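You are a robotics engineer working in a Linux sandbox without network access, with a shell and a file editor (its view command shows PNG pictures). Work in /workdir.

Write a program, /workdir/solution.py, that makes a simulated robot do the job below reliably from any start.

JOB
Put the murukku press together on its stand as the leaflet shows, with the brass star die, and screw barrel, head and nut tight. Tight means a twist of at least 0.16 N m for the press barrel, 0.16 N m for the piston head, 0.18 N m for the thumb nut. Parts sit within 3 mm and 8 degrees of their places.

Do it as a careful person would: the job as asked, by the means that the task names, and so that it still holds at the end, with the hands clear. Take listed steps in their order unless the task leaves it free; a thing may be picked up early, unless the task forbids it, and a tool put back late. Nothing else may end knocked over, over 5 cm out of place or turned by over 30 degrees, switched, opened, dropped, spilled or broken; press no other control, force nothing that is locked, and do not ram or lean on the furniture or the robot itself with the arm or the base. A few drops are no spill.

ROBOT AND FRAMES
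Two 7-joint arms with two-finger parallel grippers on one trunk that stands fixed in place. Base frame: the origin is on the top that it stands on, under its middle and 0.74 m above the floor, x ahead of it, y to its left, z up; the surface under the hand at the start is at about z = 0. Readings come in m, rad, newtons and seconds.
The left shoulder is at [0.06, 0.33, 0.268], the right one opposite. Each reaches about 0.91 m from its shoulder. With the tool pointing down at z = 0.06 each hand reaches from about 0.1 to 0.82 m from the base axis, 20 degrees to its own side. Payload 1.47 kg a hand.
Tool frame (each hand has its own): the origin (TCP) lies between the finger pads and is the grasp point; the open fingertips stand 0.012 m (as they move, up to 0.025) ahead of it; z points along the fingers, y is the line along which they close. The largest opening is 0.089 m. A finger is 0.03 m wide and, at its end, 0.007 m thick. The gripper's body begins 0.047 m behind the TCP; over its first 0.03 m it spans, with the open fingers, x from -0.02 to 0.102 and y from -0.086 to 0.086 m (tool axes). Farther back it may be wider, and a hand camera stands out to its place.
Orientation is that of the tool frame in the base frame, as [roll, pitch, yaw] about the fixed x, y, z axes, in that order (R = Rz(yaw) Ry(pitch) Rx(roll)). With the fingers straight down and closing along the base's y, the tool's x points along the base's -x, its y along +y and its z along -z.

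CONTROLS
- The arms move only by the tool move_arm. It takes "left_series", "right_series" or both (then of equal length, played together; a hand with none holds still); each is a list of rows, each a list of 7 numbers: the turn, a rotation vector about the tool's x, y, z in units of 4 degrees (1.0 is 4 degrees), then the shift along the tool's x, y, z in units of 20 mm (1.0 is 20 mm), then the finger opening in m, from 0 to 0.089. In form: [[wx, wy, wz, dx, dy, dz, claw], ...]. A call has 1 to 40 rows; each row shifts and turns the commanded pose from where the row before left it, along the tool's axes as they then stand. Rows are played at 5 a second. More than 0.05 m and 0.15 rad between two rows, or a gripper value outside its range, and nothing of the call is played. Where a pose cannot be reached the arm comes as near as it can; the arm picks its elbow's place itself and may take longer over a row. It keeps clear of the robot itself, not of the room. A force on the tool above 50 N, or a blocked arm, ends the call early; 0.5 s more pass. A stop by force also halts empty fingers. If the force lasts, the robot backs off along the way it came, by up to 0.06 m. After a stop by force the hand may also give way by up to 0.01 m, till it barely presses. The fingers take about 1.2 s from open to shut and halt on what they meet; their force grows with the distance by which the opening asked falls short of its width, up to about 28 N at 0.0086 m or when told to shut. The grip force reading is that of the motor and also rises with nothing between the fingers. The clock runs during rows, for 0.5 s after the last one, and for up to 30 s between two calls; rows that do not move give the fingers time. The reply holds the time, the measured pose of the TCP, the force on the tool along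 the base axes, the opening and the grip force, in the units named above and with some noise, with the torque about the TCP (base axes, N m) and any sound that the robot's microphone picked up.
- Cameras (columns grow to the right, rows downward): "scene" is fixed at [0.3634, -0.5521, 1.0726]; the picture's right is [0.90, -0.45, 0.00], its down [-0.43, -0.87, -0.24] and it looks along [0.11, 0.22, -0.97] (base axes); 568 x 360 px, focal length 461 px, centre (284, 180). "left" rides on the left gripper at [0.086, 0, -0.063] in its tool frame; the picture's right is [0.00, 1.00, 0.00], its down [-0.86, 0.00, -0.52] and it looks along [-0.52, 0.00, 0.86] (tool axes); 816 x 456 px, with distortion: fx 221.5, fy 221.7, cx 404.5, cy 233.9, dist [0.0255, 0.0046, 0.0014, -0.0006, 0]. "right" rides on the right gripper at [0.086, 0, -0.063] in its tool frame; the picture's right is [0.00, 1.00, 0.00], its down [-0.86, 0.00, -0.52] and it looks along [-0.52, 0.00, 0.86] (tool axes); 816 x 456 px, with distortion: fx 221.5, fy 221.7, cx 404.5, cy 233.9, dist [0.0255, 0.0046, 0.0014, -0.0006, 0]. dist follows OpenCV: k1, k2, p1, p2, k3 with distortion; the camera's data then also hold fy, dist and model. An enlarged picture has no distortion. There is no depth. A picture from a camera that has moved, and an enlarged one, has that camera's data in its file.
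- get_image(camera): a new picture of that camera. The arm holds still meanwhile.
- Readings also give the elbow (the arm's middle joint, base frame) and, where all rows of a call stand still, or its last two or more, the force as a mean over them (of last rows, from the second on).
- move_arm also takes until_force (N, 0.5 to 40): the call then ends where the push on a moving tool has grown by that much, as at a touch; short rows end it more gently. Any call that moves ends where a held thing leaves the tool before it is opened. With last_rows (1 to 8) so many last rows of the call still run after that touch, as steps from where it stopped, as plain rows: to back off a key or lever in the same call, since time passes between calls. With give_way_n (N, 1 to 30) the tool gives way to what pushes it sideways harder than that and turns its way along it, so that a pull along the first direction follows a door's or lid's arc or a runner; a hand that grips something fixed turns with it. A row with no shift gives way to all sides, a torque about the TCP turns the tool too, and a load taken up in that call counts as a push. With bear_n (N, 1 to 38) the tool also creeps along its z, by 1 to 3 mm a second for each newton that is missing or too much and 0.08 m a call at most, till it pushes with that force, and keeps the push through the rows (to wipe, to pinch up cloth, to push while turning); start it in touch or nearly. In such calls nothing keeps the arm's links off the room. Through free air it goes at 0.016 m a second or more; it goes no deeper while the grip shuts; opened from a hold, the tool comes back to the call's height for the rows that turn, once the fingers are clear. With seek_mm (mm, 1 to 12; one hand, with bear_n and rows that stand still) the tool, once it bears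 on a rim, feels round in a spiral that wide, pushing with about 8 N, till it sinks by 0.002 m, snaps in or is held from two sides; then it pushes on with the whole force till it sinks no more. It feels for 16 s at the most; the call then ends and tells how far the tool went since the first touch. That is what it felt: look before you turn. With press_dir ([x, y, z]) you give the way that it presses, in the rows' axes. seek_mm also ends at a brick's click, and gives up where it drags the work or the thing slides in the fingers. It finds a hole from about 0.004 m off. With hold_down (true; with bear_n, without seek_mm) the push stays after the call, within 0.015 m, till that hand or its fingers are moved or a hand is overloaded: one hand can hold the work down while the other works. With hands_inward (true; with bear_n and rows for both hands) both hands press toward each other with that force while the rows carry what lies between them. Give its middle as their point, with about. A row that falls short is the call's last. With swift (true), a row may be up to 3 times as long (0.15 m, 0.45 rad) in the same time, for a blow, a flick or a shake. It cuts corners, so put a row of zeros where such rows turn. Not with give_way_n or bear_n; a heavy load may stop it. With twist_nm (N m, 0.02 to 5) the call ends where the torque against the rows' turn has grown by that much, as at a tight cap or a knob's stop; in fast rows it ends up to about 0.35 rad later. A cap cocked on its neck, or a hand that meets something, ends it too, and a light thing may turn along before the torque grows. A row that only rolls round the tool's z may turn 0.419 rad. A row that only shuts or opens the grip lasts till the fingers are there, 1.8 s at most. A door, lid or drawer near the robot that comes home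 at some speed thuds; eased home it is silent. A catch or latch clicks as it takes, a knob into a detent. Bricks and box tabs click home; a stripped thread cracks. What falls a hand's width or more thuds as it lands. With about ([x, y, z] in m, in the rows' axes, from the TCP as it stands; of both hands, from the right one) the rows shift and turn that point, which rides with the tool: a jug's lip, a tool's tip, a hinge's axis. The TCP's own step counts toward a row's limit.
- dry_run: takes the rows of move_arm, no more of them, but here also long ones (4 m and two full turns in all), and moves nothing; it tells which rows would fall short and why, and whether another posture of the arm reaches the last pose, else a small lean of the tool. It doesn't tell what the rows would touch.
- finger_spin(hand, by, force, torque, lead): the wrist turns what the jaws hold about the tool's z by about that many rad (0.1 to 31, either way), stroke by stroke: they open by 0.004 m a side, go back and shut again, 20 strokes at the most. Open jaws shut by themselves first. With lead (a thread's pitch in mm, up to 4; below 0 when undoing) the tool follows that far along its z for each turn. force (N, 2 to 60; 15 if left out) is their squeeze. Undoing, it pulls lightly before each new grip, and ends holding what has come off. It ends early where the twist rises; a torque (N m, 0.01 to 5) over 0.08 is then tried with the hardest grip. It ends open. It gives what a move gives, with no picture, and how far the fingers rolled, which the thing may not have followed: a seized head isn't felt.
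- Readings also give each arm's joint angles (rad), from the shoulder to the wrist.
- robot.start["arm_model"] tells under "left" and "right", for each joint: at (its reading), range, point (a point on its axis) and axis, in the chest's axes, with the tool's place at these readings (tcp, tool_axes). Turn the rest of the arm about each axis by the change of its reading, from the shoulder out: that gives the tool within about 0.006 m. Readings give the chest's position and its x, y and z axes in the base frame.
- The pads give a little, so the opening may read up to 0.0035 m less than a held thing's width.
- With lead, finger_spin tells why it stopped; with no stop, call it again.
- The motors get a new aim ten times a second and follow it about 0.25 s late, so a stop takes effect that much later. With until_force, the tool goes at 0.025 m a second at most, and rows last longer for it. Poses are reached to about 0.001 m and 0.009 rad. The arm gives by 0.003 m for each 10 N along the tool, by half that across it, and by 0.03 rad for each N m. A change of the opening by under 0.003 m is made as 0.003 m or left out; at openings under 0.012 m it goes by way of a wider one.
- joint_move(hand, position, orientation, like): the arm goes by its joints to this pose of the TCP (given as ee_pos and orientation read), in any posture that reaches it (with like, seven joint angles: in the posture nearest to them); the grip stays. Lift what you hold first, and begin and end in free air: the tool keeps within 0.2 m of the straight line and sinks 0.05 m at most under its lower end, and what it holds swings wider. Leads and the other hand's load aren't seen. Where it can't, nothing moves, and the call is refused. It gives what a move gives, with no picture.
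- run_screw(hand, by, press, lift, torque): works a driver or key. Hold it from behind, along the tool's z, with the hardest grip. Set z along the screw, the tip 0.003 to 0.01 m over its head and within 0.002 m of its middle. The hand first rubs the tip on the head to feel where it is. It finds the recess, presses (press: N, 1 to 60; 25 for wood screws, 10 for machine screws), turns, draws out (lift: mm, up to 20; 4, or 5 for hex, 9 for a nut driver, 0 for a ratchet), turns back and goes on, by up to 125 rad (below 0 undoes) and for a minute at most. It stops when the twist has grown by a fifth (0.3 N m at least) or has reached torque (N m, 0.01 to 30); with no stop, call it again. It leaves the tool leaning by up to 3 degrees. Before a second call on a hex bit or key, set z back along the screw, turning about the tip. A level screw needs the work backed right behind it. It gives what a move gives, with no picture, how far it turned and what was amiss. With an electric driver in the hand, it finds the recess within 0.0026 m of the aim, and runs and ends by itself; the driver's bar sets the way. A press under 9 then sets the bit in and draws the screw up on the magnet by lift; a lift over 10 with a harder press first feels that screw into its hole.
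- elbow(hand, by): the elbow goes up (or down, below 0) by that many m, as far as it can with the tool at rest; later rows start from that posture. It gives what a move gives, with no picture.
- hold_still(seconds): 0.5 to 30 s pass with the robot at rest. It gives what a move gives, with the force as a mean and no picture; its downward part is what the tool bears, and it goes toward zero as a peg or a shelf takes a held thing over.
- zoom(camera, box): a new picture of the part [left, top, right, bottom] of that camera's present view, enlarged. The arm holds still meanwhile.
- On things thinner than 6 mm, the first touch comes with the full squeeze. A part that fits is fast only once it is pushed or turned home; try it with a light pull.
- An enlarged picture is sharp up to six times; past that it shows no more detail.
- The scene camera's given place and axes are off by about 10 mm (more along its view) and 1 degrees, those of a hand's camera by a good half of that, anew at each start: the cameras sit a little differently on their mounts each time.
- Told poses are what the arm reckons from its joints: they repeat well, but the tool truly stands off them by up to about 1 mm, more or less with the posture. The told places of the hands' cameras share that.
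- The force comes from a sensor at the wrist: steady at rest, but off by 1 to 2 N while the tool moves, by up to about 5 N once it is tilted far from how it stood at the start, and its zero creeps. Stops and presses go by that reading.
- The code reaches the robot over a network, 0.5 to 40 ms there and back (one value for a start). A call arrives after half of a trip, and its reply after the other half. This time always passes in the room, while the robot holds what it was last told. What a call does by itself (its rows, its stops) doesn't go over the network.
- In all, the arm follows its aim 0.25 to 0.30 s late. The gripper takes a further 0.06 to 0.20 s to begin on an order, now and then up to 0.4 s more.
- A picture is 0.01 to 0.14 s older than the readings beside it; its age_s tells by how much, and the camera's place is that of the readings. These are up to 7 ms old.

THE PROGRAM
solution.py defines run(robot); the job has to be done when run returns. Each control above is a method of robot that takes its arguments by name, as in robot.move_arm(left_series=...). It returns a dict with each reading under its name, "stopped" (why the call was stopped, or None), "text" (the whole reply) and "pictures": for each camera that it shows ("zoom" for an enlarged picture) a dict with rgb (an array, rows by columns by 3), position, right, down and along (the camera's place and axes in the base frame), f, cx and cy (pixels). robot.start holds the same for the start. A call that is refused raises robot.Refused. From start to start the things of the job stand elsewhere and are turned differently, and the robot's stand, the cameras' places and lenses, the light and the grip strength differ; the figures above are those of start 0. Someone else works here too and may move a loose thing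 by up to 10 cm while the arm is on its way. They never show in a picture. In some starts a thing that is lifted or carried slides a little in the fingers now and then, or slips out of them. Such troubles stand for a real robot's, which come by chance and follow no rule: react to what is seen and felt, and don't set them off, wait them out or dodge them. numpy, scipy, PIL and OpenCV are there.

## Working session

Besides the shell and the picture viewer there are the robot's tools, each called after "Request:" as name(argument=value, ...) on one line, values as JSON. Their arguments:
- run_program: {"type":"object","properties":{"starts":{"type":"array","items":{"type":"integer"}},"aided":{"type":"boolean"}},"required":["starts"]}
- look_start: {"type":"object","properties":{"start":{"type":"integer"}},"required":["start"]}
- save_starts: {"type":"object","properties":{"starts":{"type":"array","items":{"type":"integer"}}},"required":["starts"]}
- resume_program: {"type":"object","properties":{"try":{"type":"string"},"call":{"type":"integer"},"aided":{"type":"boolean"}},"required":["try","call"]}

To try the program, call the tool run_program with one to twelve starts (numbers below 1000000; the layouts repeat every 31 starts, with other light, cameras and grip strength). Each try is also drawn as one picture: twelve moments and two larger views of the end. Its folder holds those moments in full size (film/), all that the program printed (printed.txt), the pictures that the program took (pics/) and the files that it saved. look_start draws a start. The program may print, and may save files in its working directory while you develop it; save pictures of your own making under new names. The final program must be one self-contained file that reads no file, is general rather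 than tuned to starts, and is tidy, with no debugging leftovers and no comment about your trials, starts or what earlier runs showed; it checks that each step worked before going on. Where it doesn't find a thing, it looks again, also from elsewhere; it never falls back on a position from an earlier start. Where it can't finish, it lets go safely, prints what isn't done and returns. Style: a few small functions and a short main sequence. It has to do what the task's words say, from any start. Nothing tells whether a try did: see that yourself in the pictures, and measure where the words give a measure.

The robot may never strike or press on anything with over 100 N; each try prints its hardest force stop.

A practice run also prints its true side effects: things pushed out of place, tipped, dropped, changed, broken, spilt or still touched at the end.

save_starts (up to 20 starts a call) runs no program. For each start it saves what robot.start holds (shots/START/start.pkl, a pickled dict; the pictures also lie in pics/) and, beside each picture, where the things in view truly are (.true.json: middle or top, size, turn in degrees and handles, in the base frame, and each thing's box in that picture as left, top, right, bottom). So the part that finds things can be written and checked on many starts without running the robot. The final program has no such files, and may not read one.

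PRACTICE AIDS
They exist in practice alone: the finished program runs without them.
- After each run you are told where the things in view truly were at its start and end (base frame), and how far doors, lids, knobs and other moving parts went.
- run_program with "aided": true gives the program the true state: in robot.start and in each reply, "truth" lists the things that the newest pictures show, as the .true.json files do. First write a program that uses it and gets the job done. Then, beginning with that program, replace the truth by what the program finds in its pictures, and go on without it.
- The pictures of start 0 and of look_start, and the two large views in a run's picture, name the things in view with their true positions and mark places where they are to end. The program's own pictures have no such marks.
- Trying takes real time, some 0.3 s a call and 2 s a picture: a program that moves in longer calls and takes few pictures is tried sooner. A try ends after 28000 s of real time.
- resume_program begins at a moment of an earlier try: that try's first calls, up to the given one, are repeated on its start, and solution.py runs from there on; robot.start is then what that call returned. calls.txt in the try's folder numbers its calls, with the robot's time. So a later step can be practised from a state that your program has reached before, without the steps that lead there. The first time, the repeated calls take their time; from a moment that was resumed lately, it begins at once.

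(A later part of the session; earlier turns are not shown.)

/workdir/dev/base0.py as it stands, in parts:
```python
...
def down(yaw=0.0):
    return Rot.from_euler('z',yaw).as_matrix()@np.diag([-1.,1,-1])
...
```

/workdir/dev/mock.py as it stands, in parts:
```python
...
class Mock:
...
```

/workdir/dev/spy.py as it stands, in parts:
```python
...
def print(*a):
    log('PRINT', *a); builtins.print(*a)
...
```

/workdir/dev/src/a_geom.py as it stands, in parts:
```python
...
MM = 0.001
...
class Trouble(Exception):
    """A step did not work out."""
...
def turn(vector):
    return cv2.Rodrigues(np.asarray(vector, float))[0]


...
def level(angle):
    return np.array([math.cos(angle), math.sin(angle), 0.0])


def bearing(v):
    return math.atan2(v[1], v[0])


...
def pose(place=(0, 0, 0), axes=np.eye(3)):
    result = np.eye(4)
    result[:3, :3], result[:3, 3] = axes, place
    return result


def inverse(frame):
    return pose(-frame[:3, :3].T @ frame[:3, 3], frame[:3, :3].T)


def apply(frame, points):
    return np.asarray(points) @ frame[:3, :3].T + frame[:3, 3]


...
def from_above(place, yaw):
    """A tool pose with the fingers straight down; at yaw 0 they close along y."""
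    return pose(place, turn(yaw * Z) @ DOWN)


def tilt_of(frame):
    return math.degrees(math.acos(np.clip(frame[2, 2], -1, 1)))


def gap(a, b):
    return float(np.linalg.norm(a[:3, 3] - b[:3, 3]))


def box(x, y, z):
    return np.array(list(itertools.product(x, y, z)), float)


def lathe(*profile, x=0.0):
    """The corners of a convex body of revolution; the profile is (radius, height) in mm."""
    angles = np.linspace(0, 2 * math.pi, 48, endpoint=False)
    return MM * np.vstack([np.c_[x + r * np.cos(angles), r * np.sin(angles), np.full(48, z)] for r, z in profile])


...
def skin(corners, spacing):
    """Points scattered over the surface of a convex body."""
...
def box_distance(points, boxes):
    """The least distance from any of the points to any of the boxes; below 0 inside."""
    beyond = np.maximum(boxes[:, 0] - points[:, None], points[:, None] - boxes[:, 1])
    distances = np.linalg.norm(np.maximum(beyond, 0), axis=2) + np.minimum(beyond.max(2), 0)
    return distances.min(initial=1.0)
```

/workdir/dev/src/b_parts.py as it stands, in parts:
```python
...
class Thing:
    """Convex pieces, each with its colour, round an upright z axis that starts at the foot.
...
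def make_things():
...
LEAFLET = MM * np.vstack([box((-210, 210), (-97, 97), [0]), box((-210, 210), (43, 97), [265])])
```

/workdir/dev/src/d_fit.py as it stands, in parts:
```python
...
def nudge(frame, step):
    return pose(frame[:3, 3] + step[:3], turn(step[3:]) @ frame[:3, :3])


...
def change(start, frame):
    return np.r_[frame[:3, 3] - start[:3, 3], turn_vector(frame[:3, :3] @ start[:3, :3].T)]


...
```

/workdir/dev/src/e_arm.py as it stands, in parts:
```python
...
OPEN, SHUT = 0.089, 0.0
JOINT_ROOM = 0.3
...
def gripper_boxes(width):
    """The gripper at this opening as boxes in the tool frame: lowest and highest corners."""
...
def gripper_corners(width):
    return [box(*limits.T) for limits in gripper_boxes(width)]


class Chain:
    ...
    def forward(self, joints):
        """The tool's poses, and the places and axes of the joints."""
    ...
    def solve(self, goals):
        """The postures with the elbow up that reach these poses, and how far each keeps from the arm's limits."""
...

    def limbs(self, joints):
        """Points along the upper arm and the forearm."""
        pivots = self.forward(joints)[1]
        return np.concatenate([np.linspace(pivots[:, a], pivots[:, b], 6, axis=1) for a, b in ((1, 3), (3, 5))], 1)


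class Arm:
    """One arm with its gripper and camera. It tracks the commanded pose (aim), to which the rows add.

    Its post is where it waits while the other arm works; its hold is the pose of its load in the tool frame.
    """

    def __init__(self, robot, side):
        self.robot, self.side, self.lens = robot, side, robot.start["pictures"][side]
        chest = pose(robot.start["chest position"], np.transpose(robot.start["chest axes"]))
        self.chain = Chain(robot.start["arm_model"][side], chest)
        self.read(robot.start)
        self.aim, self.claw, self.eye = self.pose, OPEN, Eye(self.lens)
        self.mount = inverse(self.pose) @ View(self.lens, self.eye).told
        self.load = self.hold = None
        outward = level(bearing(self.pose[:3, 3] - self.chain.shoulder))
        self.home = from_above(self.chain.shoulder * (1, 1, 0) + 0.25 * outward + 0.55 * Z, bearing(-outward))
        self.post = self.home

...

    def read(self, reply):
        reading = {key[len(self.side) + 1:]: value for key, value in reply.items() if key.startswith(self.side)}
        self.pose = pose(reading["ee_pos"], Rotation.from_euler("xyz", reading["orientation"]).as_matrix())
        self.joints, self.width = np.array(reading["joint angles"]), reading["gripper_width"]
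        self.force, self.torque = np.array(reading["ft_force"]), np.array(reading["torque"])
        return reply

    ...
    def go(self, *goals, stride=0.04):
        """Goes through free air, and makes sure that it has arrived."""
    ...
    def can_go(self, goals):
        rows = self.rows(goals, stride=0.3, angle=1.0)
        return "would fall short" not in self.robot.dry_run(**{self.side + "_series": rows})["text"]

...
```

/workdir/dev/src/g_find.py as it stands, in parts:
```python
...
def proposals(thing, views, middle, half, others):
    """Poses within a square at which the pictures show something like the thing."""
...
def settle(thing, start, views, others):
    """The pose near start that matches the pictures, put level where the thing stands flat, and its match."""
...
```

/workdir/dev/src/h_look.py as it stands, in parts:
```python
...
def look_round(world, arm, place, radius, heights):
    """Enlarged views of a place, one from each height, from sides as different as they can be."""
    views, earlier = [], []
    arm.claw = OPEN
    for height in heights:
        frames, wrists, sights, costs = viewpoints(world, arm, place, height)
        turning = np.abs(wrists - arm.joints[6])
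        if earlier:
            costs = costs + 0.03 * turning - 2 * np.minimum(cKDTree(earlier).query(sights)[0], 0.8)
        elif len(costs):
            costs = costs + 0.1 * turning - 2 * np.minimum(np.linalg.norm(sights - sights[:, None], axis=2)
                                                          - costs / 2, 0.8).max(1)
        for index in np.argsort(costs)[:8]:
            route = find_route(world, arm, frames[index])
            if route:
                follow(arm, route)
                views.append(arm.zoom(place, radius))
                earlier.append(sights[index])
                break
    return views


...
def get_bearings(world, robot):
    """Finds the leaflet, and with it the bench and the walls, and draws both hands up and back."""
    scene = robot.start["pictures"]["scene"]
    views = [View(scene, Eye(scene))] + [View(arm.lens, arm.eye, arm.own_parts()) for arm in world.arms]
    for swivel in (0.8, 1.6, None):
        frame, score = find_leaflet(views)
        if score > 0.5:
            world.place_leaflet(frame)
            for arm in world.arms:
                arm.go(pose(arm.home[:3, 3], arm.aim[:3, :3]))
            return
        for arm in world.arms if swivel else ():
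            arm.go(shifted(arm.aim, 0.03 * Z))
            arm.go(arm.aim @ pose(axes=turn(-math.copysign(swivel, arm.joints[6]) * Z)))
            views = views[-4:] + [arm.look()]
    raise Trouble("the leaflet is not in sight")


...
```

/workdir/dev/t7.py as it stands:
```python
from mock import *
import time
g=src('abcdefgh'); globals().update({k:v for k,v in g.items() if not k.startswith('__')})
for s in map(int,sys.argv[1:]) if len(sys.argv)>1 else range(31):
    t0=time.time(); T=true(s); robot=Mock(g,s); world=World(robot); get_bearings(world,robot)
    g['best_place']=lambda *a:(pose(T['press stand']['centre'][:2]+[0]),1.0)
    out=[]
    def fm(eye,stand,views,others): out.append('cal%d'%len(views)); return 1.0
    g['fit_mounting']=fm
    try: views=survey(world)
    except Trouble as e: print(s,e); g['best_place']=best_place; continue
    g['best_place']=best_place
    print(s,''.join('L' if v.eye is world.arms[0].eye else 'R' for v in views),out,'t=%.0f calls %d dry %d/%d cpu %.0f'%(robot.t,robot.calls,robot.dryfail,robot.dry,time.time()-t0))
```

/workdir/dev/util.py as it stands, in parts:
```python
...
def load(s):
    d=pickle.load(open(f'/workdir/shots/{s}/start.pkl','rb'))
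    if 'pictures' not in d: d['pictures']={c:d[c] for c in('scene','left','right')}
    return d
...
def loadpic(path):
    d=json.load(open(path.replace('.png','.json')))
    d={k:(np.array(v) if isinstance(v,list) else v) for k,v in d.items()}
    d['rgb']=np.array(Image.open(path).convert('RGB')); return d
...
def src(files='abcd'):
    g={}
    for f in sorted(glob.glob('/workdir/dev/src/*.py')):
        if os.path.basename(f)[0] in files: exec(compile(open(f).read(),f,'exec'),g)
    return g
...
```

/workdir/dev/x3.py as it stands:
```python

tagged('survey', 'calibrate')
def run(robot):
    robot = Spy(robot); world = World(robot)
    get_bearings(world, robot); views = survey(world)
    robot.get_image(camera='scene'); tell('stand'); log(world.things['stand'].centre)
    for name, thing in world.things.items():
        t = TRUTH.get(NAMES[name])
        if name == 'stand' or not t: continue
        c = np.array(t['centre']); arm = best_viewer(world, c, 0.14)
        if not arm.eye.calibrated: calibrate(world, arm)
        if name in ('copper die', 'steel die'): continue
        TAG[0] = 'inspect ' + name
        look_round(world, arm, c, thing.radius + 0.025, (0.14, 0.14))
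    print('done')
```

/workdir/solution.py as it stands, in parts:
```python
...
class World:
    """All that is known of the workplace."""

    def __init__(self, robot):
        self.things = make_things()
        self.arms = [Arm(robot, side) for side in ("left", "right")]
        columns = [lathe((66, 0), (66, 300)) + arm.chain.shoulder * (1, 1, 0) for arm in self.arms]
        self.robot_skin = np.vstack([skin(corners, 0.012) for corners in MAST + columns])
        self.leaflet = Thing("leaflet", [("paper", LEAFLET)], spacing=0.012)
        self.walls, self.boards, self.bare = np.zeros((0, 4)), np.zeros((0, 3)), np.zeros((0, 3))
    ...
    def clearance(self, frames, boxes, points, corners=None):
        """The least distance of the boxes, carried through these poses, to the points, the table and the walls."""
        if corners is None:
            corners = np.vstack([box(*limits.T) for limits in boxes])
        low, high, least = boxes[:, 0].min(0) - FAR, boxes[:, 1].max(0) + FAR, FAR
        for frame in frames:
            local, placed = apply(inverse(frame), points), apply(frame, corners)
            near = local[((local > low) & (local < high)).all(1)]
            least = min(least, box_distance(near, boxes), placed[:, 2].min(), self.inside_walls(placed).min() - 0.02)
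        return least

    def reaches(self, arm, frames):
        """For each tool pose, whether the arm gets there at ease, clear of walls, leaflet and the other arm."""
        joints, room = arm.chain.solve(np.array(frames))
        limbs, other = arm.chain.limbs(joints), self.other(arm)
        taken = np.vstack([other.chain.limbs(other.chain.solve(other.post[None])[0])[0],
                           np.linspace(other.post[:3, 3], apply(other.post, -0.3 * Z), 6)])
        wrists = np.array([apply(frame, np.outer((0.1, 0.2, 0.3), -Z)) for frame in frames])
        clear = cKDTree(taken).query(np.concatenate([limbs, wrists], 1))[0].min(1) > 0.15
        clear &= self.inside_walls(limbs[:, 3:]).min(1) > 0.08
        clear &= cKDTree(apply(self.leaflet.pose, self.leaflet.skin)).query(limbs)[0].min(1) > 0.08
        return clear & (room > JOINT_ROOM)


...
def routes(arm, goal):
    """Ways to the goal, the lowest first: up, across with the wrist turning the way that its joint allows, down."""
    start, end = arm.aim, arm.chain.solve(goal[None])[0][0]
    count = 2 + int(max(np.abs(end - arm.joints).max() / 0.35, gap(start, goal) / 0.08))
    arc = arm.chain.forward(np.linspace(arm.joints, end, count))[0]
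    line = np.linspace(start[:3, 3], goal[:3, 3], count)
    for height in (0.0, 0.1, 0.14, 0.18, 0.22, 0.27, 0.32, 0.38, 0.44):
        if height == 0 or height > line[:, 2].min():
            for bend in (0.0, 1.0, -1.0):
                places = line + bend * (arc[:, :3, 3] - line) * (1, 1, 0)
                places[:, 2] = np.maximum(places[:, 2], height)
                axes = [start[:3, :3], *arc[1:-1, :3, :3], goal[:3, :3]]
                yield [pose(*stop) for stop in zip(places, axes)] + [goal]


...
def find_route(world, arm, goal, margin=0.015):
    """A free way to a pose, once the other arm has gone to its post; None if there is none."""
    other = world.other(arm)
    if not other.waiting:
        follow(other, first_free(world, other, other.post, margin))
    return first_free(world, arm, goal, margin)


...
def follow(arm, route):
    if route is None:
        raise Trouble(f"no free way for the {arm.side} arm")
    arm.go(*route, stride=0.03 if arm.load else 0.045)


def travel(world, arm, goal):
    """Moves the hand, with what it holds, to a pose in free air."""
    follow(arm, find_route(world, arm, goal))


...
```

```bash
cd /workdir; cat > dev/src/f_world.py <<'E'


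# ---------------------------------------------------------------- the room and the ways through it

FAR = 0.04
MAST = [lathe((52, 0), (52, 90)), MM * box((-140, 85), (-28, 28), (80, 125)),
        MM * np.vstack([box((-25, 25), (-22, 22), [120]), box((-250, -200), (-22, 22), [900])])]


class World:
    """All that is known of the workplace."""

    def __init__(self, robot):
        self.things = make_things()
        self.arms = [Arm(robot, side) for side in ("left", "right")]
        columns = [lathe((66, 0), (66, 300)) + arm.chain.shoulder * (1, 1, 0) for arm in self.arms]
        self.robot_skin = np.vstack([skin(corners, 0.012) for corners in MAST + columns])
        self.leaflet = Thing("leaflet", [("paper", LEAFLET)], spacing=0.012)
        self.walls, self.boards, self.bare = np.zeros((0, 4)), np.zeros((0, 3)), np.zeros((0, 3))
        self.stack = []

    def place_leaflet(self, frame):
        """The leaflet stands at the back wall; the bench is taken to end a little beyond the robot's work."""
        self.leaflet.pose = frame
        shoulders = apply(inverse(frame), [arm.chain.shoulder for arm in self.arms])[:, 0]
        limits = [(-Y, 0.1), (-X, max(0.72, shoulders.max() + 0.15)), (X, max(0.72, 0.25 - shoulders.min()))]
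        self.walls = np.array([[*inward, distance] for inward, distance in limits]) @ inverse(frame)
        for arm in self.arms:
            arm.posts = [arm.drawn_in(0)]
            for way in (0.45, -0.45):
                posts = (arm.drawn_in(way * count) for count in range(1, 4))
                arm.posts += itertools.takewhile(lambda post: self.has_room(arm, post), posts)

    def has_room(self, arm, post):
        body = arm.chain.bodies([post])[0]
        hand = self.clearance([post], gripper_boxes(OPEN), self.robot_skin)
        return body[1][0] > JOINT_ROOM and self.inside_walls(body[0][0, 3:]).min() > 0.08 and hand >= FAR

    def other(self, arm):
        return self.arms[arm is self.arms[0]]

    def located(self, but=()):
        return [thing for thing in self.things.values() if thing.pose is not None and thing not in but]

    def obstacles(self, but=()):
        things = [apply(thing.pose, thing.skin) for thing in self.located(but) + [self.leaflet]]
        hands = [apply(arm.pose, skin(corners, 0.008))
                 for arm in self.arms if arm.steadying for corners in gripper_corners(arm.width)]
        return np.vstack([self.robot_skin, self.boards] + things + hands)

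    def inside_walls(self, points):
        return (points @ self.walls[:, :3].T + self.walls[:, 3]).min(-1, initial=1.0)

    def clearance(self, frames, boxes, points, corners=None):
        """The least distance of the boxes, carried through these poses, to the points, the table and the walls."""
        if corners is None:
            corners = np.vstack([box(*limits.T) for limits in boxes])
        low, high, least = boxes[:, 0].min(0) - FAR, boxes[:, 1].max(0) + FAR, FAR
        for frame in frames:
            local, placed = apply(inverse(frame), points), apply(frame, corners)
            near = local[((local > low) & (local < high)).all(1)]
            least = min(least, box_distance(near, boxes), placed[:, 2].min(), self.inside_walls(placed).min() - 0.02)
        return least

    def distances(self, arm, bodies):
        """How far each of these bodies of an arm keeps from the other arm at each place where that may wait."""
        other = self.other(arm)
        waiting = other.chain.bodies([other.pose] if other.steadying else other.posts)[0]
        return np.array([cKDTree(body).query(bodies)[0].min(1) for body in waiting])

    def reaches(self, arm, frames):
        """For each tool pose, whether the arm gets there at ease, clear of walls, leaflet and the other arm."""
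        bodies, room = arm.chain.bodies(frames)
        limbs = bodies[:, 3:12]
        clear = (self.distances(arm, bodies).max(0) > 0.14) & (self.inside_walls(limbs).min(1) > 0.08)
        clear &= cKDTree(apply(self.leaflet.pose, self.leaflet.skin)).query(limbs)[0].min(1) > 0.08
        return clear & (room > JOINT_ROOM)


def between(start, goal, stride=0.02):
    step = change(start, goal)
    count = max(1, math.ceil(max(np.linalg.norm(step[:3]) / stride, np.linalg.norm(step[3:]) / (6 * stride))))
    return [nudge(start, step * (index + 1) / count) for index in range(count)]


def routes(arm, goal):
    """Ways to the goal, the lowest first: up, across with the wrist turning the way that its joint allows, down."""
    start, end = arm.aim, arm.chain.solve(goal[None])[0][0]
    count = 2 + int(max(np.abs(end - arm.joints).max() / 0.35, gap(start, goal) / 0.08))
    arc = arm.chain.forward(np.linspace(arm.joints, end, count))[0]
    line = np.linspace(start[:3, 3], goal[:3, 3], count)
    for height in (0.0, 0.1, 0.14, 0.18, 0.22, 0.27, 0.32, 0.38, 0.44):
        if height == 0 or height > line[:, 2].min():
            for bend in (0.0, 1.0, -1.0):
                places = line + bend * (arc[:, :3, 3] - line) * (1, 1, 0)
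                places[:, 2] = np.maximum(places[:, 2], height)
                axes = [start[:3, :3], *arc[1:-1, :3, :3], goal[:3, :3]]
                yield [pose(*stop) for stop in zip(places, axes)] + [goal]


def route_is_free(world, arm, route, margin=0.015):
    frames = [frame for pair in zip([arm.aim] + route, route) for frame in between(*pair)]
    points = world.obstacles(but=[arm.load])
    bodies = [(np.eye(4), gripper_boxes(max(arm.width, arm.claw)), None)]
    if arm.load:
        bounds = np.array([(corners.min(0), corners.max(0)) for _, corners in arm.load.pieces])
        bodies.append((arm.hold, bounds, arm.load.corners))
    for offset, boxes, corners in bodies:
        at_ends = world.clearance([arm.aim @ offset, route[-1] @ offset], boxes, points, corners)
        for frame in frames[::-1]:
            near_end = min(gap(frame, arm.aim), gap(frame, route[-1])) < 2 * margin
            needed = min(margin, at_ends - 2 * MM) if near_end else margin
            if world.clearance([frame @ offset], boxes, points, corners) < needed:
                return False
    return True


def go_by_free_route(world, arm, goal, onward=()):
    """Goes to a pose if there is a free way there, and on from there through the onward poses."""
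    free = (route for route in routes(arm, goal) if route_is_free(world, arm, route))
    for route in itertools.islice(free, 7):
        if arm.can_go(route + list(onward)):
            arm.go(*route, stride=0.03 if arm.load else 0.045)
            return True
    return False


def make_way(world, arm, goal):
    """Sends the other arm to the post that leaves an arm the most room on its way."""
    other = world.other(arm)
    if not other.steadying:
        bodies = arm.chain.bodies(between(arm.aim, goal, 0.1))[0]
        room = np.minimum(world.distances(arm, bodies).min(1), 0.24)
        away = np.array([gap(other.pose, post) for post in other.posts])
        for index in np.argsort(0.04 * (away > 0.02) + 0.02 * away - room):
            if away[index] < 0.02 or go_by_free_route(world, other, other.posts[index]):
                break


def try_travel(world, arm, goal, onward=()):
    make_way(world, arm, goal)
    return go_by_free_route(world, arm, goal, onward)


def travel(world, arm, goal):
    """Moves the hand, with what it holds, to a pose in free air."""
    if not try_travel(world, arm, goal):
        raise Trouble(f"no free way for the {arm.side} arm")
E
python - <<'E'
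s=open('/workdir/dev/src/f_world.py').read()
s=s.replace('''        body = arm.chain.bodies([post])[0]
        hand = self.clearance([post], gripper_boxes(OPEN), self.robot_skin)
        return body[1][0] > JOINT_ROOM and self.inside_walls(body[0][0, 3:]).min() > 0.08 and hand >= FAR
''','''        bodies, room = arm.chain.bodies([post])
        hand = self.clearance([post], gripper_boxes(OPEN), self.robot_skin)
        return room[0] > JOINT_ROOM and self.inside_walls(bodies[0, 3:]).min() > 0.08 and hand >= FAR
''')
open('/workdir/dev/src/f_world.py','w').write(s)
s=open('/workdir/dev/src/e_arm.py').read()
a=s.index('    def limbs('); b=s.index('class Arm:')
s=s[:a]+'''    def bodies(self, goals):
        """For each tool pose, points along the upper arm, the forearm and the wrist, and the room left to the joints."""
        goals = np.array(goals)
        joints, room = self.solve(goals)
        pivots, hands = self.forward(joints)[1], goals[:, :3, 3] - 0.05 * goals[:, :3, 2]
        links = ((pivots[:, 1], pivots[:, 3]), (pivots[:, 3], pivots[:, 5]), (hands - 0.25 * goals[:, :3, 2], hands))
        return np.concatenate([np.linspace(*ends, 6, axis=1) for ends in links], 1), room


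'''+s[b:]
a=s.index('        outward = level('); b=s.index('    def read(self')
s=s[:a]+'''        self.outward = bearing(self.pose[:3, 3] - self.chain.shoulder)
        self.posts, self.steadying = [], False

    def drawn_in(self, angle):
        """A pose high up and near the shoulder, this far round from where the hand stood at first."""
        place = self.chain.shoulder * (1, 1, 0) + 0.25 * level(self.outward + angle) + 0.55 * Z
        return from_above(place, self.outward + angle + math.pi)

    @property
    def waiting(self):
        return any(gap(self.pose, post) < 0.02 for post in self.posts)

'''+s[b:]
s=s.replace('Its post is where it waits','Its posts are where it may wait')
open('/workdir/dev/src/e_arm.py','w').write(s)
s=open('/workdir/dev/src/h_look.py').read()
s=s.replace('''            route = find_route(world, arm, frames[index])
            if route:
                follow(arm, route)
''','''            if try_travel(world, arm, frames[index]):
''').replace('arm.home[:3, 3]','arm.posts[0][:3, 3]')
open('/workdir/dev/src/h_look.py','w').write(s)
s=open('/workdir/dev/util.py').read()
s+='''
def run_views(g,run):
    """Views of a run, rebuilt from its saved pictures; the eyes carry the last calibration."""
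    d=glob.glob('/workdir/runs/'+run)[0]; S=pickle.load(open(d+'/shots.pkl','rb'))
    eyes={c:g['Eye'](loadpic(d+'/pics/000_%s.png'%c)) for c in('left','right')}
    for sh in S:
        p=loadpic(d+'/pics/%03d_%s.png'%(sh['n'],sh['kind']))
        sh['view']=g['View'](p,eyes[sh['side']],[g['apply'](sh['pose'],1.03*k) for k in g['gripper_corners'](sh['width'])[:7]])
        eyes[sh['side']].error=sh['error']
    return S,eyes
NAMES = {'stand':'press stand','ring':'die ring','star die':'star die','barrel':'press barrel','head':'piston head','crank':'crank','washer':'washer','nut':'thumb nut','steel die':'sev die','copper die':'ribbon die','leaflet':'murukku press leaflet'}
'''
open('/workdir/dev/util.py','w').write(s)
E
timeout 300 python dev/t7.py 0 1 2 13 20; python dev/build.py abcdefgh spy.py x3.py
```

```text
1071 linesTraceback (most recent call last):
  File "/workdir/dev/t7.py", line 5, in <module>
    t0=time.time(); T=true(s); robot=Mock(g,s); world=World(robot); get_bearings(world,robot)
                                                                    ~~~~~~~~~~~~^^^^^^^^^^^^^
  File "/workdir/dev/src/h_look.py", line 89, in get_bearings
    arm.go(pose(arm.posts[0][:3, 3], arm.aim[:3, :3]))
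    ~~~~~~^^^^^^^^^^^^^^^^^^^^^^^^^^^^^^^^^^^^^^^^^^^^
  File "/workdir/dev/src/e_arm.py", line 162, in go
    stopped = self.move(*goals, stride=stride)
  File "/workdir/dev/src/e_arm.py", line 152, in move
    stopped = self.play(rows[first:first + 40], **options)["stopped"]
              ~~~~~~~~~^^^^^^^^^^^^^^^^^^^^^^^^^^^^^^^^^^^
  File "/workdir/dev/src/e_arm.py", line 141, in play
    return self.read(self.robot.move_arm(**{self.side + "_series": rows}, **options))
                     ~~~~~~~~~~~~~~~~~~~^^^^^^^^^^^^^^^^^^^^^^^^^^^^^^^^^^^^^^^^^^^^
  File "/workdir/dev/mock.py", line 48, in move_arm
    P,q,why,path=s.sim(side,rows)
                 ~~~~~^^^^^^^^^^^
  File "/workdir/dev/mock.py", line 27, in sim
    g=s.g; P=s.P[side].copy(); q=s.q[side]; why=None; o='left' if side=='right' else 'right'; B=s.body(o,s.q[o],s.P[o]); path=[]
                                                                                                ~~~~~~^^^^^^^^^^^^^^^^^
  File "/workdir/dev/mock.py", line 25, in body
    return np.vstack([s.ch[side].limbs(q[None])[0],np.linspace(P[:3,3],s.g['apply'](P,[0,0,-.3]),6)])
                      ^^^^^^^^^^^^^^^^
AttributeError: 'Chain' object has no attribute 'limbs'. Did you mean: 'limits'?
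```

Request:
run_program(starts=[3,6,8,11,16,18,20,22,24,25,26,29], aided=true)

```text
start 3: the program ran to its end; ended at 154 s after 85 calls; force stops 0; side effects: none; picture: runs/025_start3/film.png
truly, at the start (base frame, m): press stand middle [0.329, 0.222, 0.011], turned -137.0 degrees; die ring middle [0.457, 0.6, 0.016], turned -116.0 degrees; star die middle [0.315, 0.47, 0.022], turned -90.0 degrees; crank middle [0.32, -0.065, 0.035], turned 167.0 degrees; washer middle [0.245, -0.113, 0.023], turned -105.0 degrees; press barrel middle [0.39, 0.484, 0.037], turned 56.0 degrees; piston head middle [0.346, -0.183, 0.038], turned -122.0 degrees; thumb nut middle [0.317, -0.274, 0.007], turned -52.0 degrees; crank board middle [0.314, -0.07, 0.011], turned -105.0 degrees; ribbon die middle [0.315, 0.39, 0.022], turned -90.0 degrees; murukku press leaflet middle [0.58, 0.221, 0.133], turned -90.0 degrees; die board middle [0.365, 0.47, 0.011], turned -90.0 degrees; sev die middle [0.315, 0.55, 0.022], turned -90.0 degrees
truly, at the end (base frame, m): press stand middle [0.329, 0.222, 0.011], turned -137.0 degrees; die ring middle [0.457, 0.6, 0.016], turned -116.0 degrees; star die middle [0.315, 0.47, 0.022], turned -90.0 degrees; crank middle [0.32, -0.065, 0.035], turned 167.0 degrees; washer middle [0.245, -0.113, 0.023], turned -105.0 degrees; press barrel middle [0.39, 0.484, 0.037], turned 56.0 degrees; piston head middle [0.346, -0.183, 0.038], turned -122.0 degrees; thumb nut middle [0.317, -0.274, 0.007], turned -52.0 degrees; crank board middle [0.314, -0.07, 0.011], turned -105.0 degrees
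done

start 6: the program ran to its end; ended at 144 s after 84 calls; force stops 0; side effects: none; picture: runs/025_start6/film.png
truly, at the start (base frame, m): press stand middle [0.485, -0.232, 0.011], turned -163.0 degrees; die ring middle [0.321, -0.028, 0.02], turned -47.0 degrees; star die middle [0.211, -0.05, 0.022], turned -47.0 degrees; crank middle [0.64, -0.312, 0.01], turned -151.0 degrees; washer middle [0.683, -0.519, 0.023], turned -58.0 degrees; press barrel middle [0.278, 0.082, 0.037], turned -95.0 degrees; piston head middle [0.697, -0.409, 0.04], turned -63.0 degrees; thumb nut middle [0.602, -0.431, 0.019], turned 111.0 degrees; murukku press leaflet middle [0.577, -0.011, 0.133], turned -46.0 degrees; ribbon die middle [0.266, -0.108, 0.022], turned -47.0 degrees; die board middle [0.247, -0.015, 0.011], turned -47.0 degrees; sev die middle [0.156, 0.008, 0.022], turned -47.0 degrees
truly, at the end (base frame, m): press stand middle [0.485, -0.232, 0.011], turned -163.0 degrees; die ring middle [0.321, -0.028, 0.02], turned -47.0 degrees; star die middle [0.211, -0.05, 0.022], turned -47.0 degrees; crank middle [0.64, -0.312, 0.01], turned -151.0 degrees; washer middle [0.683, -0.519, 0.023], turned -58.0 degrees; press barrel middle [0.278, 0.082, 0.037], turned -95.0 degrees; piston head middle [0.697, -0.409, 0.04], turned -63.0 degrees; thumb nut middle [0.602, -0.431, 0.019], turned 111.0 degrees; crank board middle [0.699, -0.439, 0.011], turned -58.0 degrees
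done

start 8: the program ran to its end; ended at 149 s after 86 calls; force stops 0; side effects: none; picture: runs/025_start8/film.png
truly, at the start (base frame, m): press stand middle [0.431, -0.338, 0.011], turned -15.0 degrees; die ring middle [0.201, 0.046, 0.02], turned 147.0 degrees; star die middle [0.19, -0.11, 0.022], turned -52.0 degrees; crank middle [0.834, -0.521, 0.031], turned -36.0 degrees; washer middle [0.705, -0.559, 0.023], turned -40.0 degrees; press barrel middle [0.379, -0.144, 0.034], turned -60.0 degrees; piston head middle [0.653, -0.407, 0.04], turned 29.0 degrees; thumb nut middle [0.644, -0.486, 0.019], turned 131.0 degrees; murukku press leaflet middle [0.597, -0.044, 0.133], turned -42.0 degrees; ribbon die middle [0.239, -0.173, 0.022], turned -52.0 degrees; die board middle [0.229, -0.079, 0.011], turned -52.0 degrees; sev die middle [0.14, -0.047, 0.022], turned -52.0 degrees
truly, at the end (base frame, m): press stand middle [0.431, -0.338, 0.011], turned -15.0 degrees; die ring middle [0.201, 0.046, 0.02], turned 147.0 degrees; star die middle [0.19, -0.11, 0.022], turned -52.0 degrees; crank middle [0.834, -0.521, 0.031], turned -36.0 degrees; washer middle [0.705, -0.559, 0.023], turned -40.0 degrees; press barrel middle [0.379, -0.144, 0.034], turned -60.0 degrees; piston head middle [0.653, -0.407, 0.04], turned 29.0 degrees; thumb nut middle [0.644, -0.486, 0.019], turned 131.0 degrees; crank board middle [0.694, -0.479, 0.011], turned -40.0 degrees
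done

start 11: the program ran to its end; ended at 148 s after 122 calls; force stops 0; side effects: none; picture: runs/025_start11/film.png
truly, at the start (base frame, m): press stand middle [0.33, 0.184, 0.011], turned 172.0 degrees; die ring middle [0.549, 0.24, 0.018], turned -77.0 degrees; star die middle [0.54, 0.403, 0.022], turned -123.0 degrees; crank middle [0.156, 0.071, 0.035], turned -3.0 degrees; washer middle [0.085, -0.071, 0.023], turned -135.0 degrees; press barrel middle [0.662, 0.366, 0.037], turned 161.0 degrees; piston head middle [0.364, 0.108, 0.028], turned 23.0 degrees; thumb nut middle [0.1, -0.181, 0.007], turned 38.0 degrees; murukku press leaflet middle [0.535, -0.017, 0.133], turned -137.0 degrees; ribbon die middle [0.497, 0.336, 0.022], turned -123.0 degrees; sev die middle [0.583, 0.471, 0.022], turned -123.0 degrees; die board middle [0.582, 0.376, 0.011], turned -123.0 degrees; crank board middle [0.166, -0.067, 0.011], turned -135.0 degrees
truly, at the end (base frame, m): press stand middle [0.33, 0.184, 0.011], turned 172.0 degrees; die ring middle [0.549, 0.24, 0.018], turned -77.0 degrees; star die middle [0.54, 0.403, 0.022], turned -123.0 degrees; crank middle [0.156, 0.071, 0.035], turned -3.0 degrees; washer middle [0.085, -0.071, 0.023], turned -135.0 degrees; press barrel middle [0.662, 0.366, 0.037], turned 161.0 degrees; piston head middle [0.364, 0.108, 0.028], turned 23.0 degrees; thumb nut middle [0.1, -0.181, 0.007], turned 38.0 degrees; crank board middle [0.166, -0.067, 0.011], turned -135.0 degrees; murukku press leaflet middle [0.535, -0.017, 0.133], turned -137.0 degrees
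done

start 16: the program ran to its end; ended at 194 s after 161 calls; force stops 0; side effects: none; picture: runs/025_start16/film.png
truly, at the start (base frame, m): press stand middle [0.182, -0.019, 0.011], turned 108.0 degrees; die ring middle [0.321, 0.182, 0.019], turned -135.0 degrees; star die middle [0.208, 0.293, 0.022], turned -80.0 degrees; crank middle [0.336, -0.31, 0.035], turned -10.0 degrees; washer middle [0.261, -0.367, 0.023], turned -85.0 degrees; press barrel middle [0.327, 0.374, 0.037], turned -73.0 degrees; piston head middle [0.249, -0.114, 0.028], turned -21.0 degrees; thumb nut middle [0.347, -0.424, 0.007], turned 17.0 degrees; murukku press leaflet middle [0.547, 0.024, 0.133], turned -89.0 degrees; crank board middle [0.311, -0.302, 0.011], turned -85.0 degrees; ribbon die middle [0.222, 0.214, 0.022], turned -80.0 degrees; die board middle [0.257, 0.302, 0.011], turned -80.0 degrees
truly, at the end (base frame, m): press stand middle [0.182, -0.019, 0.011], turned 108.0 degrees; die ring middle [0.321, 0.182, 0.019], turned -135.0 degrees; star die middle [0.208, 0.293, 0.022], turned -80.0 degrees; crank middle [0.336, -0.31, 0.035], turned -10.0 degrees; washer middle [0.261, -0.367, 0.023], turned -85.0 degrees; press barrel middle [0.327, 0.374, 0.037], turned -73.0 degrees; piston head middle [0.249, -0.114, 0.028], turned -21.0 degrees; thumb nut middle [0.347, -0.424, 0.007], turned 17.0 degrees; crank board middle [0.311, -0.302, 0.011], turned -85.0 degrees
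done

start 18: the program ran to its end; ended at 143 s after 88 calls; force stops 0; side effects: none; picture: runs/025_start18/film.png
truly, at the start (base frame, m): press stand middle [0.296, 0.214, 0.011], turned -162.0 degrees; die ring middle [0.459, 0.483, 0.02], turned -139.0 degrees; star die middle [0.31, 0.473, 0.022], turned -91.0 degrees; crank middle [0.305, -0.053, 0.035], turned -29.0 degrees; washer middle [0.299, -0.189, 0.023], turned -95.0 degrees; press barrel middle [0.435, 0.567, 0.037], turned -159.0 degrees; piston head middle [0.44, -0.029, 0.038], turned 97.0 degrees; thumb nut middle [0.368, -0.242, 0.019], turned 13.0 degrees; die board middle [0.36, 0.473, 0.011], turned -91.0 degrees; sev die middle [0.311, 0.553, 0.022], turned -91.0 degrees; ribbon die middle [0.31, 0.393, 0.022], turned -91.0 degrees; murukku press leaflet middle [0.587, 0.158, 0.133], turned -91.0 degrees; crank board middle [0.358, -0.134, 0.011], turned -95.0 degrees
truly, at the end (base frame, m): press stand middle [0.296, 0.214, 0.011], turned -162.0 degrees; die ring middle [0.459, 0.483, 0.02], turned -139.0 degrees; star die middle [0.31, 0.473, 0.022], turned -91.0 degrees; crank middle [0.305, -0.053, 0.035], turned -29.0 degrees; washer middle [0.299, -0.189, 0.023], turned -95.0 degrees; press barrel middle [0.435, 0.567, 0.037], turned -159.0 degrees; piston head middle [0.44, -0.029, 0.038], turned 97.0 degrees; crank board middle [0.358, -0.134, 0.011], turned -95.0 degrees; murukku press leaflet middle [0.587, 0.158, 0.133], turned -91.0 degrees
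done

start 20: the program ran to its end; ended at 147 s after 163 calls; force stops 0; side effects: none; picture: runs/025_start20/film.png
truly, at the start (base frame, m): press stand middle [0.314, 0.121, 0.011], turned 150.0 degrees; die ring middle [0.515, 0.338, 0.02], turned 141.0 degrees; star die middle [0.519, 0.425, 0.022], turned -163.0 degrees; crank middle [0.13, -0.084, 0.035], turned -144.0 degrees; washer middle [0.081, -0.066, 0.023], turned -135.0 degrees; press barrel middle [0.629, 0.342, 0.037], turned -21.0 degrees; piston head middle [0.264, -0.068, 0.04], turned -153.0 degrees; thumb nut middle [0.127, -0.183, 0.019], turned -105.0 degrees; murukku press leaflet middle [0.534, -0.01, 0.133], turned -135.0 degrees; ribbon die middle [0.443, 0.401, 0.022], turned -163.0 degrees; die board middle [0.534, 0.378, 0.011], turned -163.0 degrees; sev die middle [0.596, 0.449, 0.022], turned -163.0 degrees; crank board middle [0.162, -0.063, 0.011], turned -135.0 degrees
truly, at the end (base frame, m): press stand middle [0.314, 0.121, 0.011], turned 150.0 degrees; die ring middle [0.515, 0.338, 0.02], turned 141.0 degrees; star die middle [0.519, 0.425, 0.022], turned -163.0 degrees; crank middle [0.13, -0.084, 0.035], turned -144.0 degrees; washer middle [0.081, -0.066, 0.023], turned -135.0 degrees; press barrel middle [0.629, 0.342, 0.037], turned -21.0 degrees; piston head middle [0.264, -0.068, 0.04], turned -153.0 degrees; thumb nut middle [0.127, -0.183, 0.019], turned -105.0 degrees; crank board middle [0.162, -0.063, 0.011], turned -135.0 degrees; murukku press leaflet middle [0.534, -0.01, 0.133], turned -135.0 degrees
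done

start 22: the program ran to its end; ended at 203 s after 128 calls; force stops 0; side effects: none; picture: runs/025_start22/film.png
truly, at the start (base frame, m): press stand middle [0.191, -0.025, 0.011], turned 115.0 degrees; die ring middle [0.355, 0.268, 0.02], turned -36.0 degrees; star die middle [0.206, 0.276, 0.022], turned -89.0 degrees; press barrel middle [0.29, 0.379, 0.037], turned -119.0 degrees; piston head middle [0.327, -0.22, 0.03], turned 17.0 degrees; thumb nut middle [0.186, -0.321, 0.019], turned 168.0 degrees; murukku press leaflet middle [0.494, -0.061, 0.133], turned -91.0 degrees; crank board middle [0.265, -0.33, 0.011], turned -90.0 degrees
truly, at the end (base frame, m): press stand middle [0.191, -0.025, 0.011], turned 115.0 degrees; die ring middle [0.355, 0.268, 0.02], turned -36.0 degrees; star die middle [0.206, 0.276, 0.022], turned -89.0 degrees; crank middle [0.235, -0.482, 0.023], turned 158.0 degrees; washer middle [0.21, -0.39, 0.023], turned -90.0 degrees; press barrel middle [0.29, 0.379, 0.037], turned -119.0 degrees; piston head middle [0.327, -0.22, 0.03], turned 17.0 degrees; thumb nut middle [0.186, -0.321, 0.019], turned 168.0 degrees; crank board middle [0.265, -0.33, 0.011], turned -90.0 degrees; murukku press leaflet middle [0.494, -0.061, 0.133], turned -91.0 degrees
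done

start 24: the program ran to its end; ended at 142 s after 84 calls; force stops 0; side effects: none; picture: runs/025_start24/film.png
truly, at the start (base frame, m): press stand middle [0.401, 0.203, 0.011], turned 13.0 degrees; die ring middle [0.45, 0.405, 0.018], turned -159.0 degrees; star die middle [0.365, 0.536, 0.022], turned -88.0 degrees; crank middle [0.337, -0.202, 0.031], turned -100.0 degrees; washer middle [0.322, -0.13, 0.023], turned -96.0 degrees; press barrel middle [0.512, 0.59, 0.037], turned 159.0 degrees; piston head middle [0.405, -0.203, 0.03], turned -87.0 degrees; thumb nut middle [0.376, -0.123, 0.019], turned -117.0 degrees; ribbon die middle [0.367, 0.456, 0.022], turned -88.0 degrees; crank board middle [0.383, -0.076, 0.011], turned -96.0 degrees; murukku press leaflet middle [0.634, 0.274, 0.133], turned -91.0 degrees; die board middle [0.415, 0.537, 0.011], turned -88.0 degrees; sev die middle [0.363, 0.616, 0.022], turned -88.0 degrees
truly, at the end (base frame, m): press stand middle [0.401, 0.203, 0.011], turned 13.0 degrees; die ring middle [0.45, 0.405, 0.018], turned -159.0 degrees; star die middle [0.365, 0.536, 0.022], turned -88.0 degrees; crank middle [0.337, -0.202, 0.031], turned -100.0 degrees; washer middle [0.322, -0.13, 0.023], turned -96.0 degrees; press barrel middle [0.512, 0.59, 0.037], turned 159.0 degrees; piston head middle [0.405, -0.203, 0.03], turned -87.0 degrees; thumb nut middle [0.376, -0.123, 0.019], turned -117.0 degrees; crank board middle [0.383, -0.076, 0.011], turned -96.0 degrees
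done

start 25: the program ran to its end; ended at 191 s after 113 calls; force stops 0; side effects: none; picture: runs/025_start25/film.png
truly, at the start (base frame, m): press stand middle [0.19, -0.044, 0.011], turned -1.0 degrees; die ring middle [0.314, 0.228, 0.02], turned 110.0 degrees; star die middle [0.248, 0.351, 0.022], turned -95.0 degrees; crank middle [0.238, -0.173, 0.039], turned 72.0 degrees; washer middle [0.236, -0.34, 0.023], turned -92.0 degrees; press barrel middle [0.357, 0.42, 0.037], turned -140.0 degrees; piston head middle [0.383, -0.278, 0.038], turned -36.0 degrees; thumb nut middle [0.318, -0.377, 0.019], turned 149.0 degrees; murukku press leaflet middle [0.529, 0.019, 0.133], turned -91.0 degrees; crank board middle [0.293, -0.283, 0.011], turned -92.0 degrees; ribbon die middle [0.24, 0.271, 0.022], turned -95.0 degrees; die board middle [0.298, 0.346, 0.011], turned -95.0 degrees
truly, at the end (base frame, m): press stand middle [0.19, -0.044, 0.011], turned -1.0 degrees; die ring middle [0.314, 0.228, 0.02], turned 110.0 degrees; star die middle [0.248, 0.351, 0.022], turned -95.0 degrees; crank middle [0.238, -0.173, 0.039], turned 72.0 degrees; washer middle [0.236, -0.34, 0.023], turned -92.0 degrees; press barrel middle [0.357, 0.42, 0.037], turned -140.0 degrees; piston head middle [0.383, -0.278, 0.038], turned -36.0 degrees; thumb nut middle [0.318, -0.377, 0.019], turned 149.0 degrees; crank board middle [0.293, -0.283, 0.011], turned -92.0 degrees
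done

start 26: the program ran to its end; ended at 152 s after 88 calls; force stops 0; side effects: none; picture: runs/025_start26/film.png
truly, at the start (base frame, m): press stand middle [0.41, -0.198, 0.011], turned -134.0 degrees; die ring middle [0.372, -0.072, 0.02], turned 65.0 degrees; star die middle [0.222, -0.051, 0.022], turned -55.0 degrees; crank middle [0.755, -0.47, 0.035], turned -20.0 degrees; washer middle [0.665, -0.507, 0.023], turned -53.0 degrees; press barrel middle [0.34, 0.017, 0.037], turned -157.0 degrees; piston head middle [0.668, -0.389, 0.04], turned 102.0 degrees; thumb nut middle [0.616, -0.322, 0.013], turned -151.0 degrees; ribbon die middle [0.267, -0.116, 0.022], turned -55.0 degrees; die board middle [0.263, -0.022, 0.011], turned -55.0 degrees; murukku press leaflet middle [0.653, -0.065, 0.133], turned -44.0 degrees; sev die middle [0.176, 0.015, 0.022], turned -55.0 degrees; crank board middle [0.674, -0.426, 0.011], turned -53.0 degrees
truly, at the end (base frame, m): press stand middle [0.41, -0.198, 0.011], turned -134.0 degrees; die ring middle [0.372, -0.072, 0.02], turned 65.0 degrees; star die middle [0.222, -0.051, 0.022], turned -55.0 degrees; crank middle [0.755, -0.47, 0.035], turned -20.0 degrees; washer middle [0.665, -0.507, 0.023], turned -53.0 degrees; press barrel middle [0.34, 0.017, 0.037], turned -157.0 degrees; piston head middle [0.668, -0.389, 0.04], turned 102.0 degrees; thumb nut middle [0.616, -0.322, 0.013], turned -151.0 degrees; crank board middle [0.674, -0.426, 0.011], turned -53.0 degrees; murukku press leaflet middle [0.653, -0.065, 0.133], turned -44.0 degrees
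done

start 29: the program ran to its end; ended at 158 s after 92 calls; force stops 0; side effects: none; picture: runs/025_start29/film.png
truly, at the start (base frame, m): press stand middle [0.477, -0.246, 0.011], turned 73.0 degrees; die ring middle [0.402, -0.016, 0.018], turned -40.0 degrees; star die middle [0.23, 0.0, 0.022], turned -46.0 degrees; crank middle [0.656, -0.312, 0.035], turned 54.0 degrees; washer middle [0.711, -0.483, 0.023], turned -34.0 degrees; press barrel middle [0.297, 0.135, 0.037], turned -123.0 degrees; piston head middle [0.708, -0.376, 0.04], turned -135.0 degrees; thumb nut middle [0.822, -0.398, 0.019], turned 170.0 degrees; murukku press leaflet middle [0.676, -0.051, 0.133], turned -47.0 degrees; ribbon die middle [0.285, -0.057, 0.022], turned -46.0 degrees; die board middle [0.266, 0.035, 0.011], turned -46.0 degrees; crank board middle [0.693, -0.404, 0.011], turned -34.0 degrees; sev die middle [0.174, 0.058, 0.022], turned -46.0 degrees
truly, at the end (base frame, m): press stand middle [0.477, -0.246, 0.011], turned 73.0 degrees; die ring middle [0.402, -0.016, 0.018], turned -40.0 degrees; star die middle [0.23, 0.0, 0.022], turned -46.0 degrees; crank middle [0.656, -0.312, 0.035], turned 54.0 degrees; washer middle [0.711, -0.483, 0.023], turned -34.0 degrees; press barrel middle [0.297, 0.135, 0.037], turned -123.0 degrees; piston head middle [0.708, -0.376, 0.04], turned -135.0 degrees; thumb nut middle [0.822, -0.398, 0.019], turned 170.0 degrees; crank board middle [0.693, -0.404, 0.011], turned -34.0 degrees; murukku press leaflet middle [0.676, -0.051, 0.133], turned -47.0 degrees
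done
```

```bash
cd /workdir; sed -i 's/return np.vstack(\[s.ch\[side\].limbs(q\[None\])\[0\],/pv=s.ch[side].forward(q[None])[1][0]\n        return np.vstack([np.linspace(pv[1],pv[3],6),np.linspace(pv[3],pv[5],6),/' dev/mock.py
cat > dev/t9.py <<'E'
from mock import *
import time
g=src('abcdefgh'); globals().update({k:v for k,v in g.items() if not k.startswith('__')})
runs=sys.argv[1:] 
for s in runs:
    S,eyes=run_views(g,'02[35]_start'+s); T=S[-1]['truth']; world=World(Mock(g,int(s))); t0=time.time()
    t=T['murukku press leaflet']; world.place_leaflet(pose(t['centre'][:2]+[0],turn(np.radians(t['yaw'])*Z)))
    views=[sh['view'] for sh in S if sh['tag']=='survey']; middle=apply(world.leaflet.pose,-0.3*Y)
    world.things['stand'].pose=pose(T['press stand']['centre'][:2]+[0]); o=s+':'
    for name,thing in world.things.items():
        if name=='stand': continue
        others=world.located([thing]); res=[settle(thing,st,views,others) for st in proposals(thing,views,middle,0.6,others)]
        t=T.get(NAMES[name]); c=np.array(t['centre']) if t else np.zeros(3)
        res.sort(key=lambda r:-r[1]); 
        wrong=max([m for f,m in res if np.linalg.norm(apply(f,thing.middle)-c)>0.02],default=0)
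        if res:
            f,m=res[0]; d=np.linalg.norm((apply(f,thing.middle)-c))
            if m>0.5: thing.pose=f
            o+=' %s %.2f/%.2f %.0f'%(name[:4],m,wrong,d*1000)+('!' if d>0.012 or m<.5 else '')+(' T%.0f/%.0f'%(tilt_of(f),t['tilt']) if t and min(abs(tilt_of(f)-t['tilt']),abs(180-tilt_of(f)-t['tilt']) if name=='barrel' else 99)>4 else '')+' |'
        else: o+=' %s none! |'%name
    print(o,'%.0fs'%(time.time()-t0),flush=True)
E
(python dev/t9.py 0 1 13 3 6 8 11 16 > /tmp/o1 2>&1 &  python dev/t9.py 18 20 22 24 25 26 29 > /tmp/o2 2>&1; wait); cat /tmp/o1 /tmp/o2
```

```text
Traceback (most recent call last):
  File "/workdir/dev/t9.py", line 6, in <module>
    S,eyes=run_views(g,'02[35]_start'+s); T=S[-1]['truth']; world=World(Mock(g,int(s))); t0=time.time()
           ~~~~~~~~~^^^^^^^^^^^^^^^^^^^^
  File "/workdir/dev/util.py", line 54, in run_views
    p=loadpic(d+'/pics/%03d_%s.png'%(sh['n'],sh['kind']))
  File "/workdir/dev/util.py", line 25, in loadpic
    d=json.load(open(path.replace('.png','.json')))
                ~~~~^^^^^^^^^^^^^^^^^^^^^^^^^^^^^^
FileNotFoundError: [Errno 2] No such file or directory: '/workdir/runs/023_start0/pics/005_zoom.json'
Traceback (most recent call last):
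  File "/workdir/dev/t9.py", line 6, in <module>
    S,eyes=run_views(g,'02[35]_start'+s); T=S[-1]['truth']; world=World(Mock(g,int(s))); t0=time.time()
           ~~~~~~~~~^^^^^^^^^^^^^^^^^^^^
  File "/workdir/dev/util.py", line 54, in run_views
    p=loadpic(d+'/pics/%03d_%s.png'%(sh['n'],sh['kind']))
  File "/workdir/dev/util.py", line 25, in loadpic
    d=json.load(open(path.replace('.png','.json')))
                ~~~~^^^^^^^^^^^^^^^^^^^^^^^^^^^^^^
FileNotFoundError: [Errno 2] No such file or directory: '/workdir/runs/025_start18/pics/005_zoom.json'
```

```bash
cd /workdir; ls runs/023_start0/pics | grep png | tr '\n' ' '; echo; grep -e zoom -e get_image runs/023_start0/log.txt | awk '{print $1}' | tr '\n' ' '; echo; head -8 runs/023_start0/calls.txt | cut -c1-100; ls runs/025_start18/pics | grep -c png;  grep -c -e zoom -e get_image runs/025_start18/log.txt
```

```text
000_left.png 000_right.png 000_scene.png 007_zoom.png 011_zoom.png 014_zoom.png 018_zoom.png 021_zoom.png 025_zoom.png 028_zoom.png 032_zoom.png 035_zoom.png 039_zoom.png 042_zoom.png 046_zoom.png 047_scene.png 050_zoom.png 055_zoom.png 058_zoom.png 062_zoom.png 066_zoom.png 070_zoom.png 074_zoom.png 078_zoom.png 082_zoom.png 086_zoom.png 090_zoom.png 095_zoom.png 098_zoom.png 102_zoom.png 
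#5 #8 #11 #14 #17 #20 #23 #26 #29 #32 #35 #38 #39 #42 #46 #49 #52 #56 #59 #63 #66 #70 #73 #76 #80 #83 #86 
1 3.9 s move_arm
2 6.3 s move_arm
3 6.8 s dry_run
4 11.9 s move_arm
5 12.0 s zoom
6 12.2 s dry_run
7 19.6 s move_arm
8 19.6 s zoom
30
27
```

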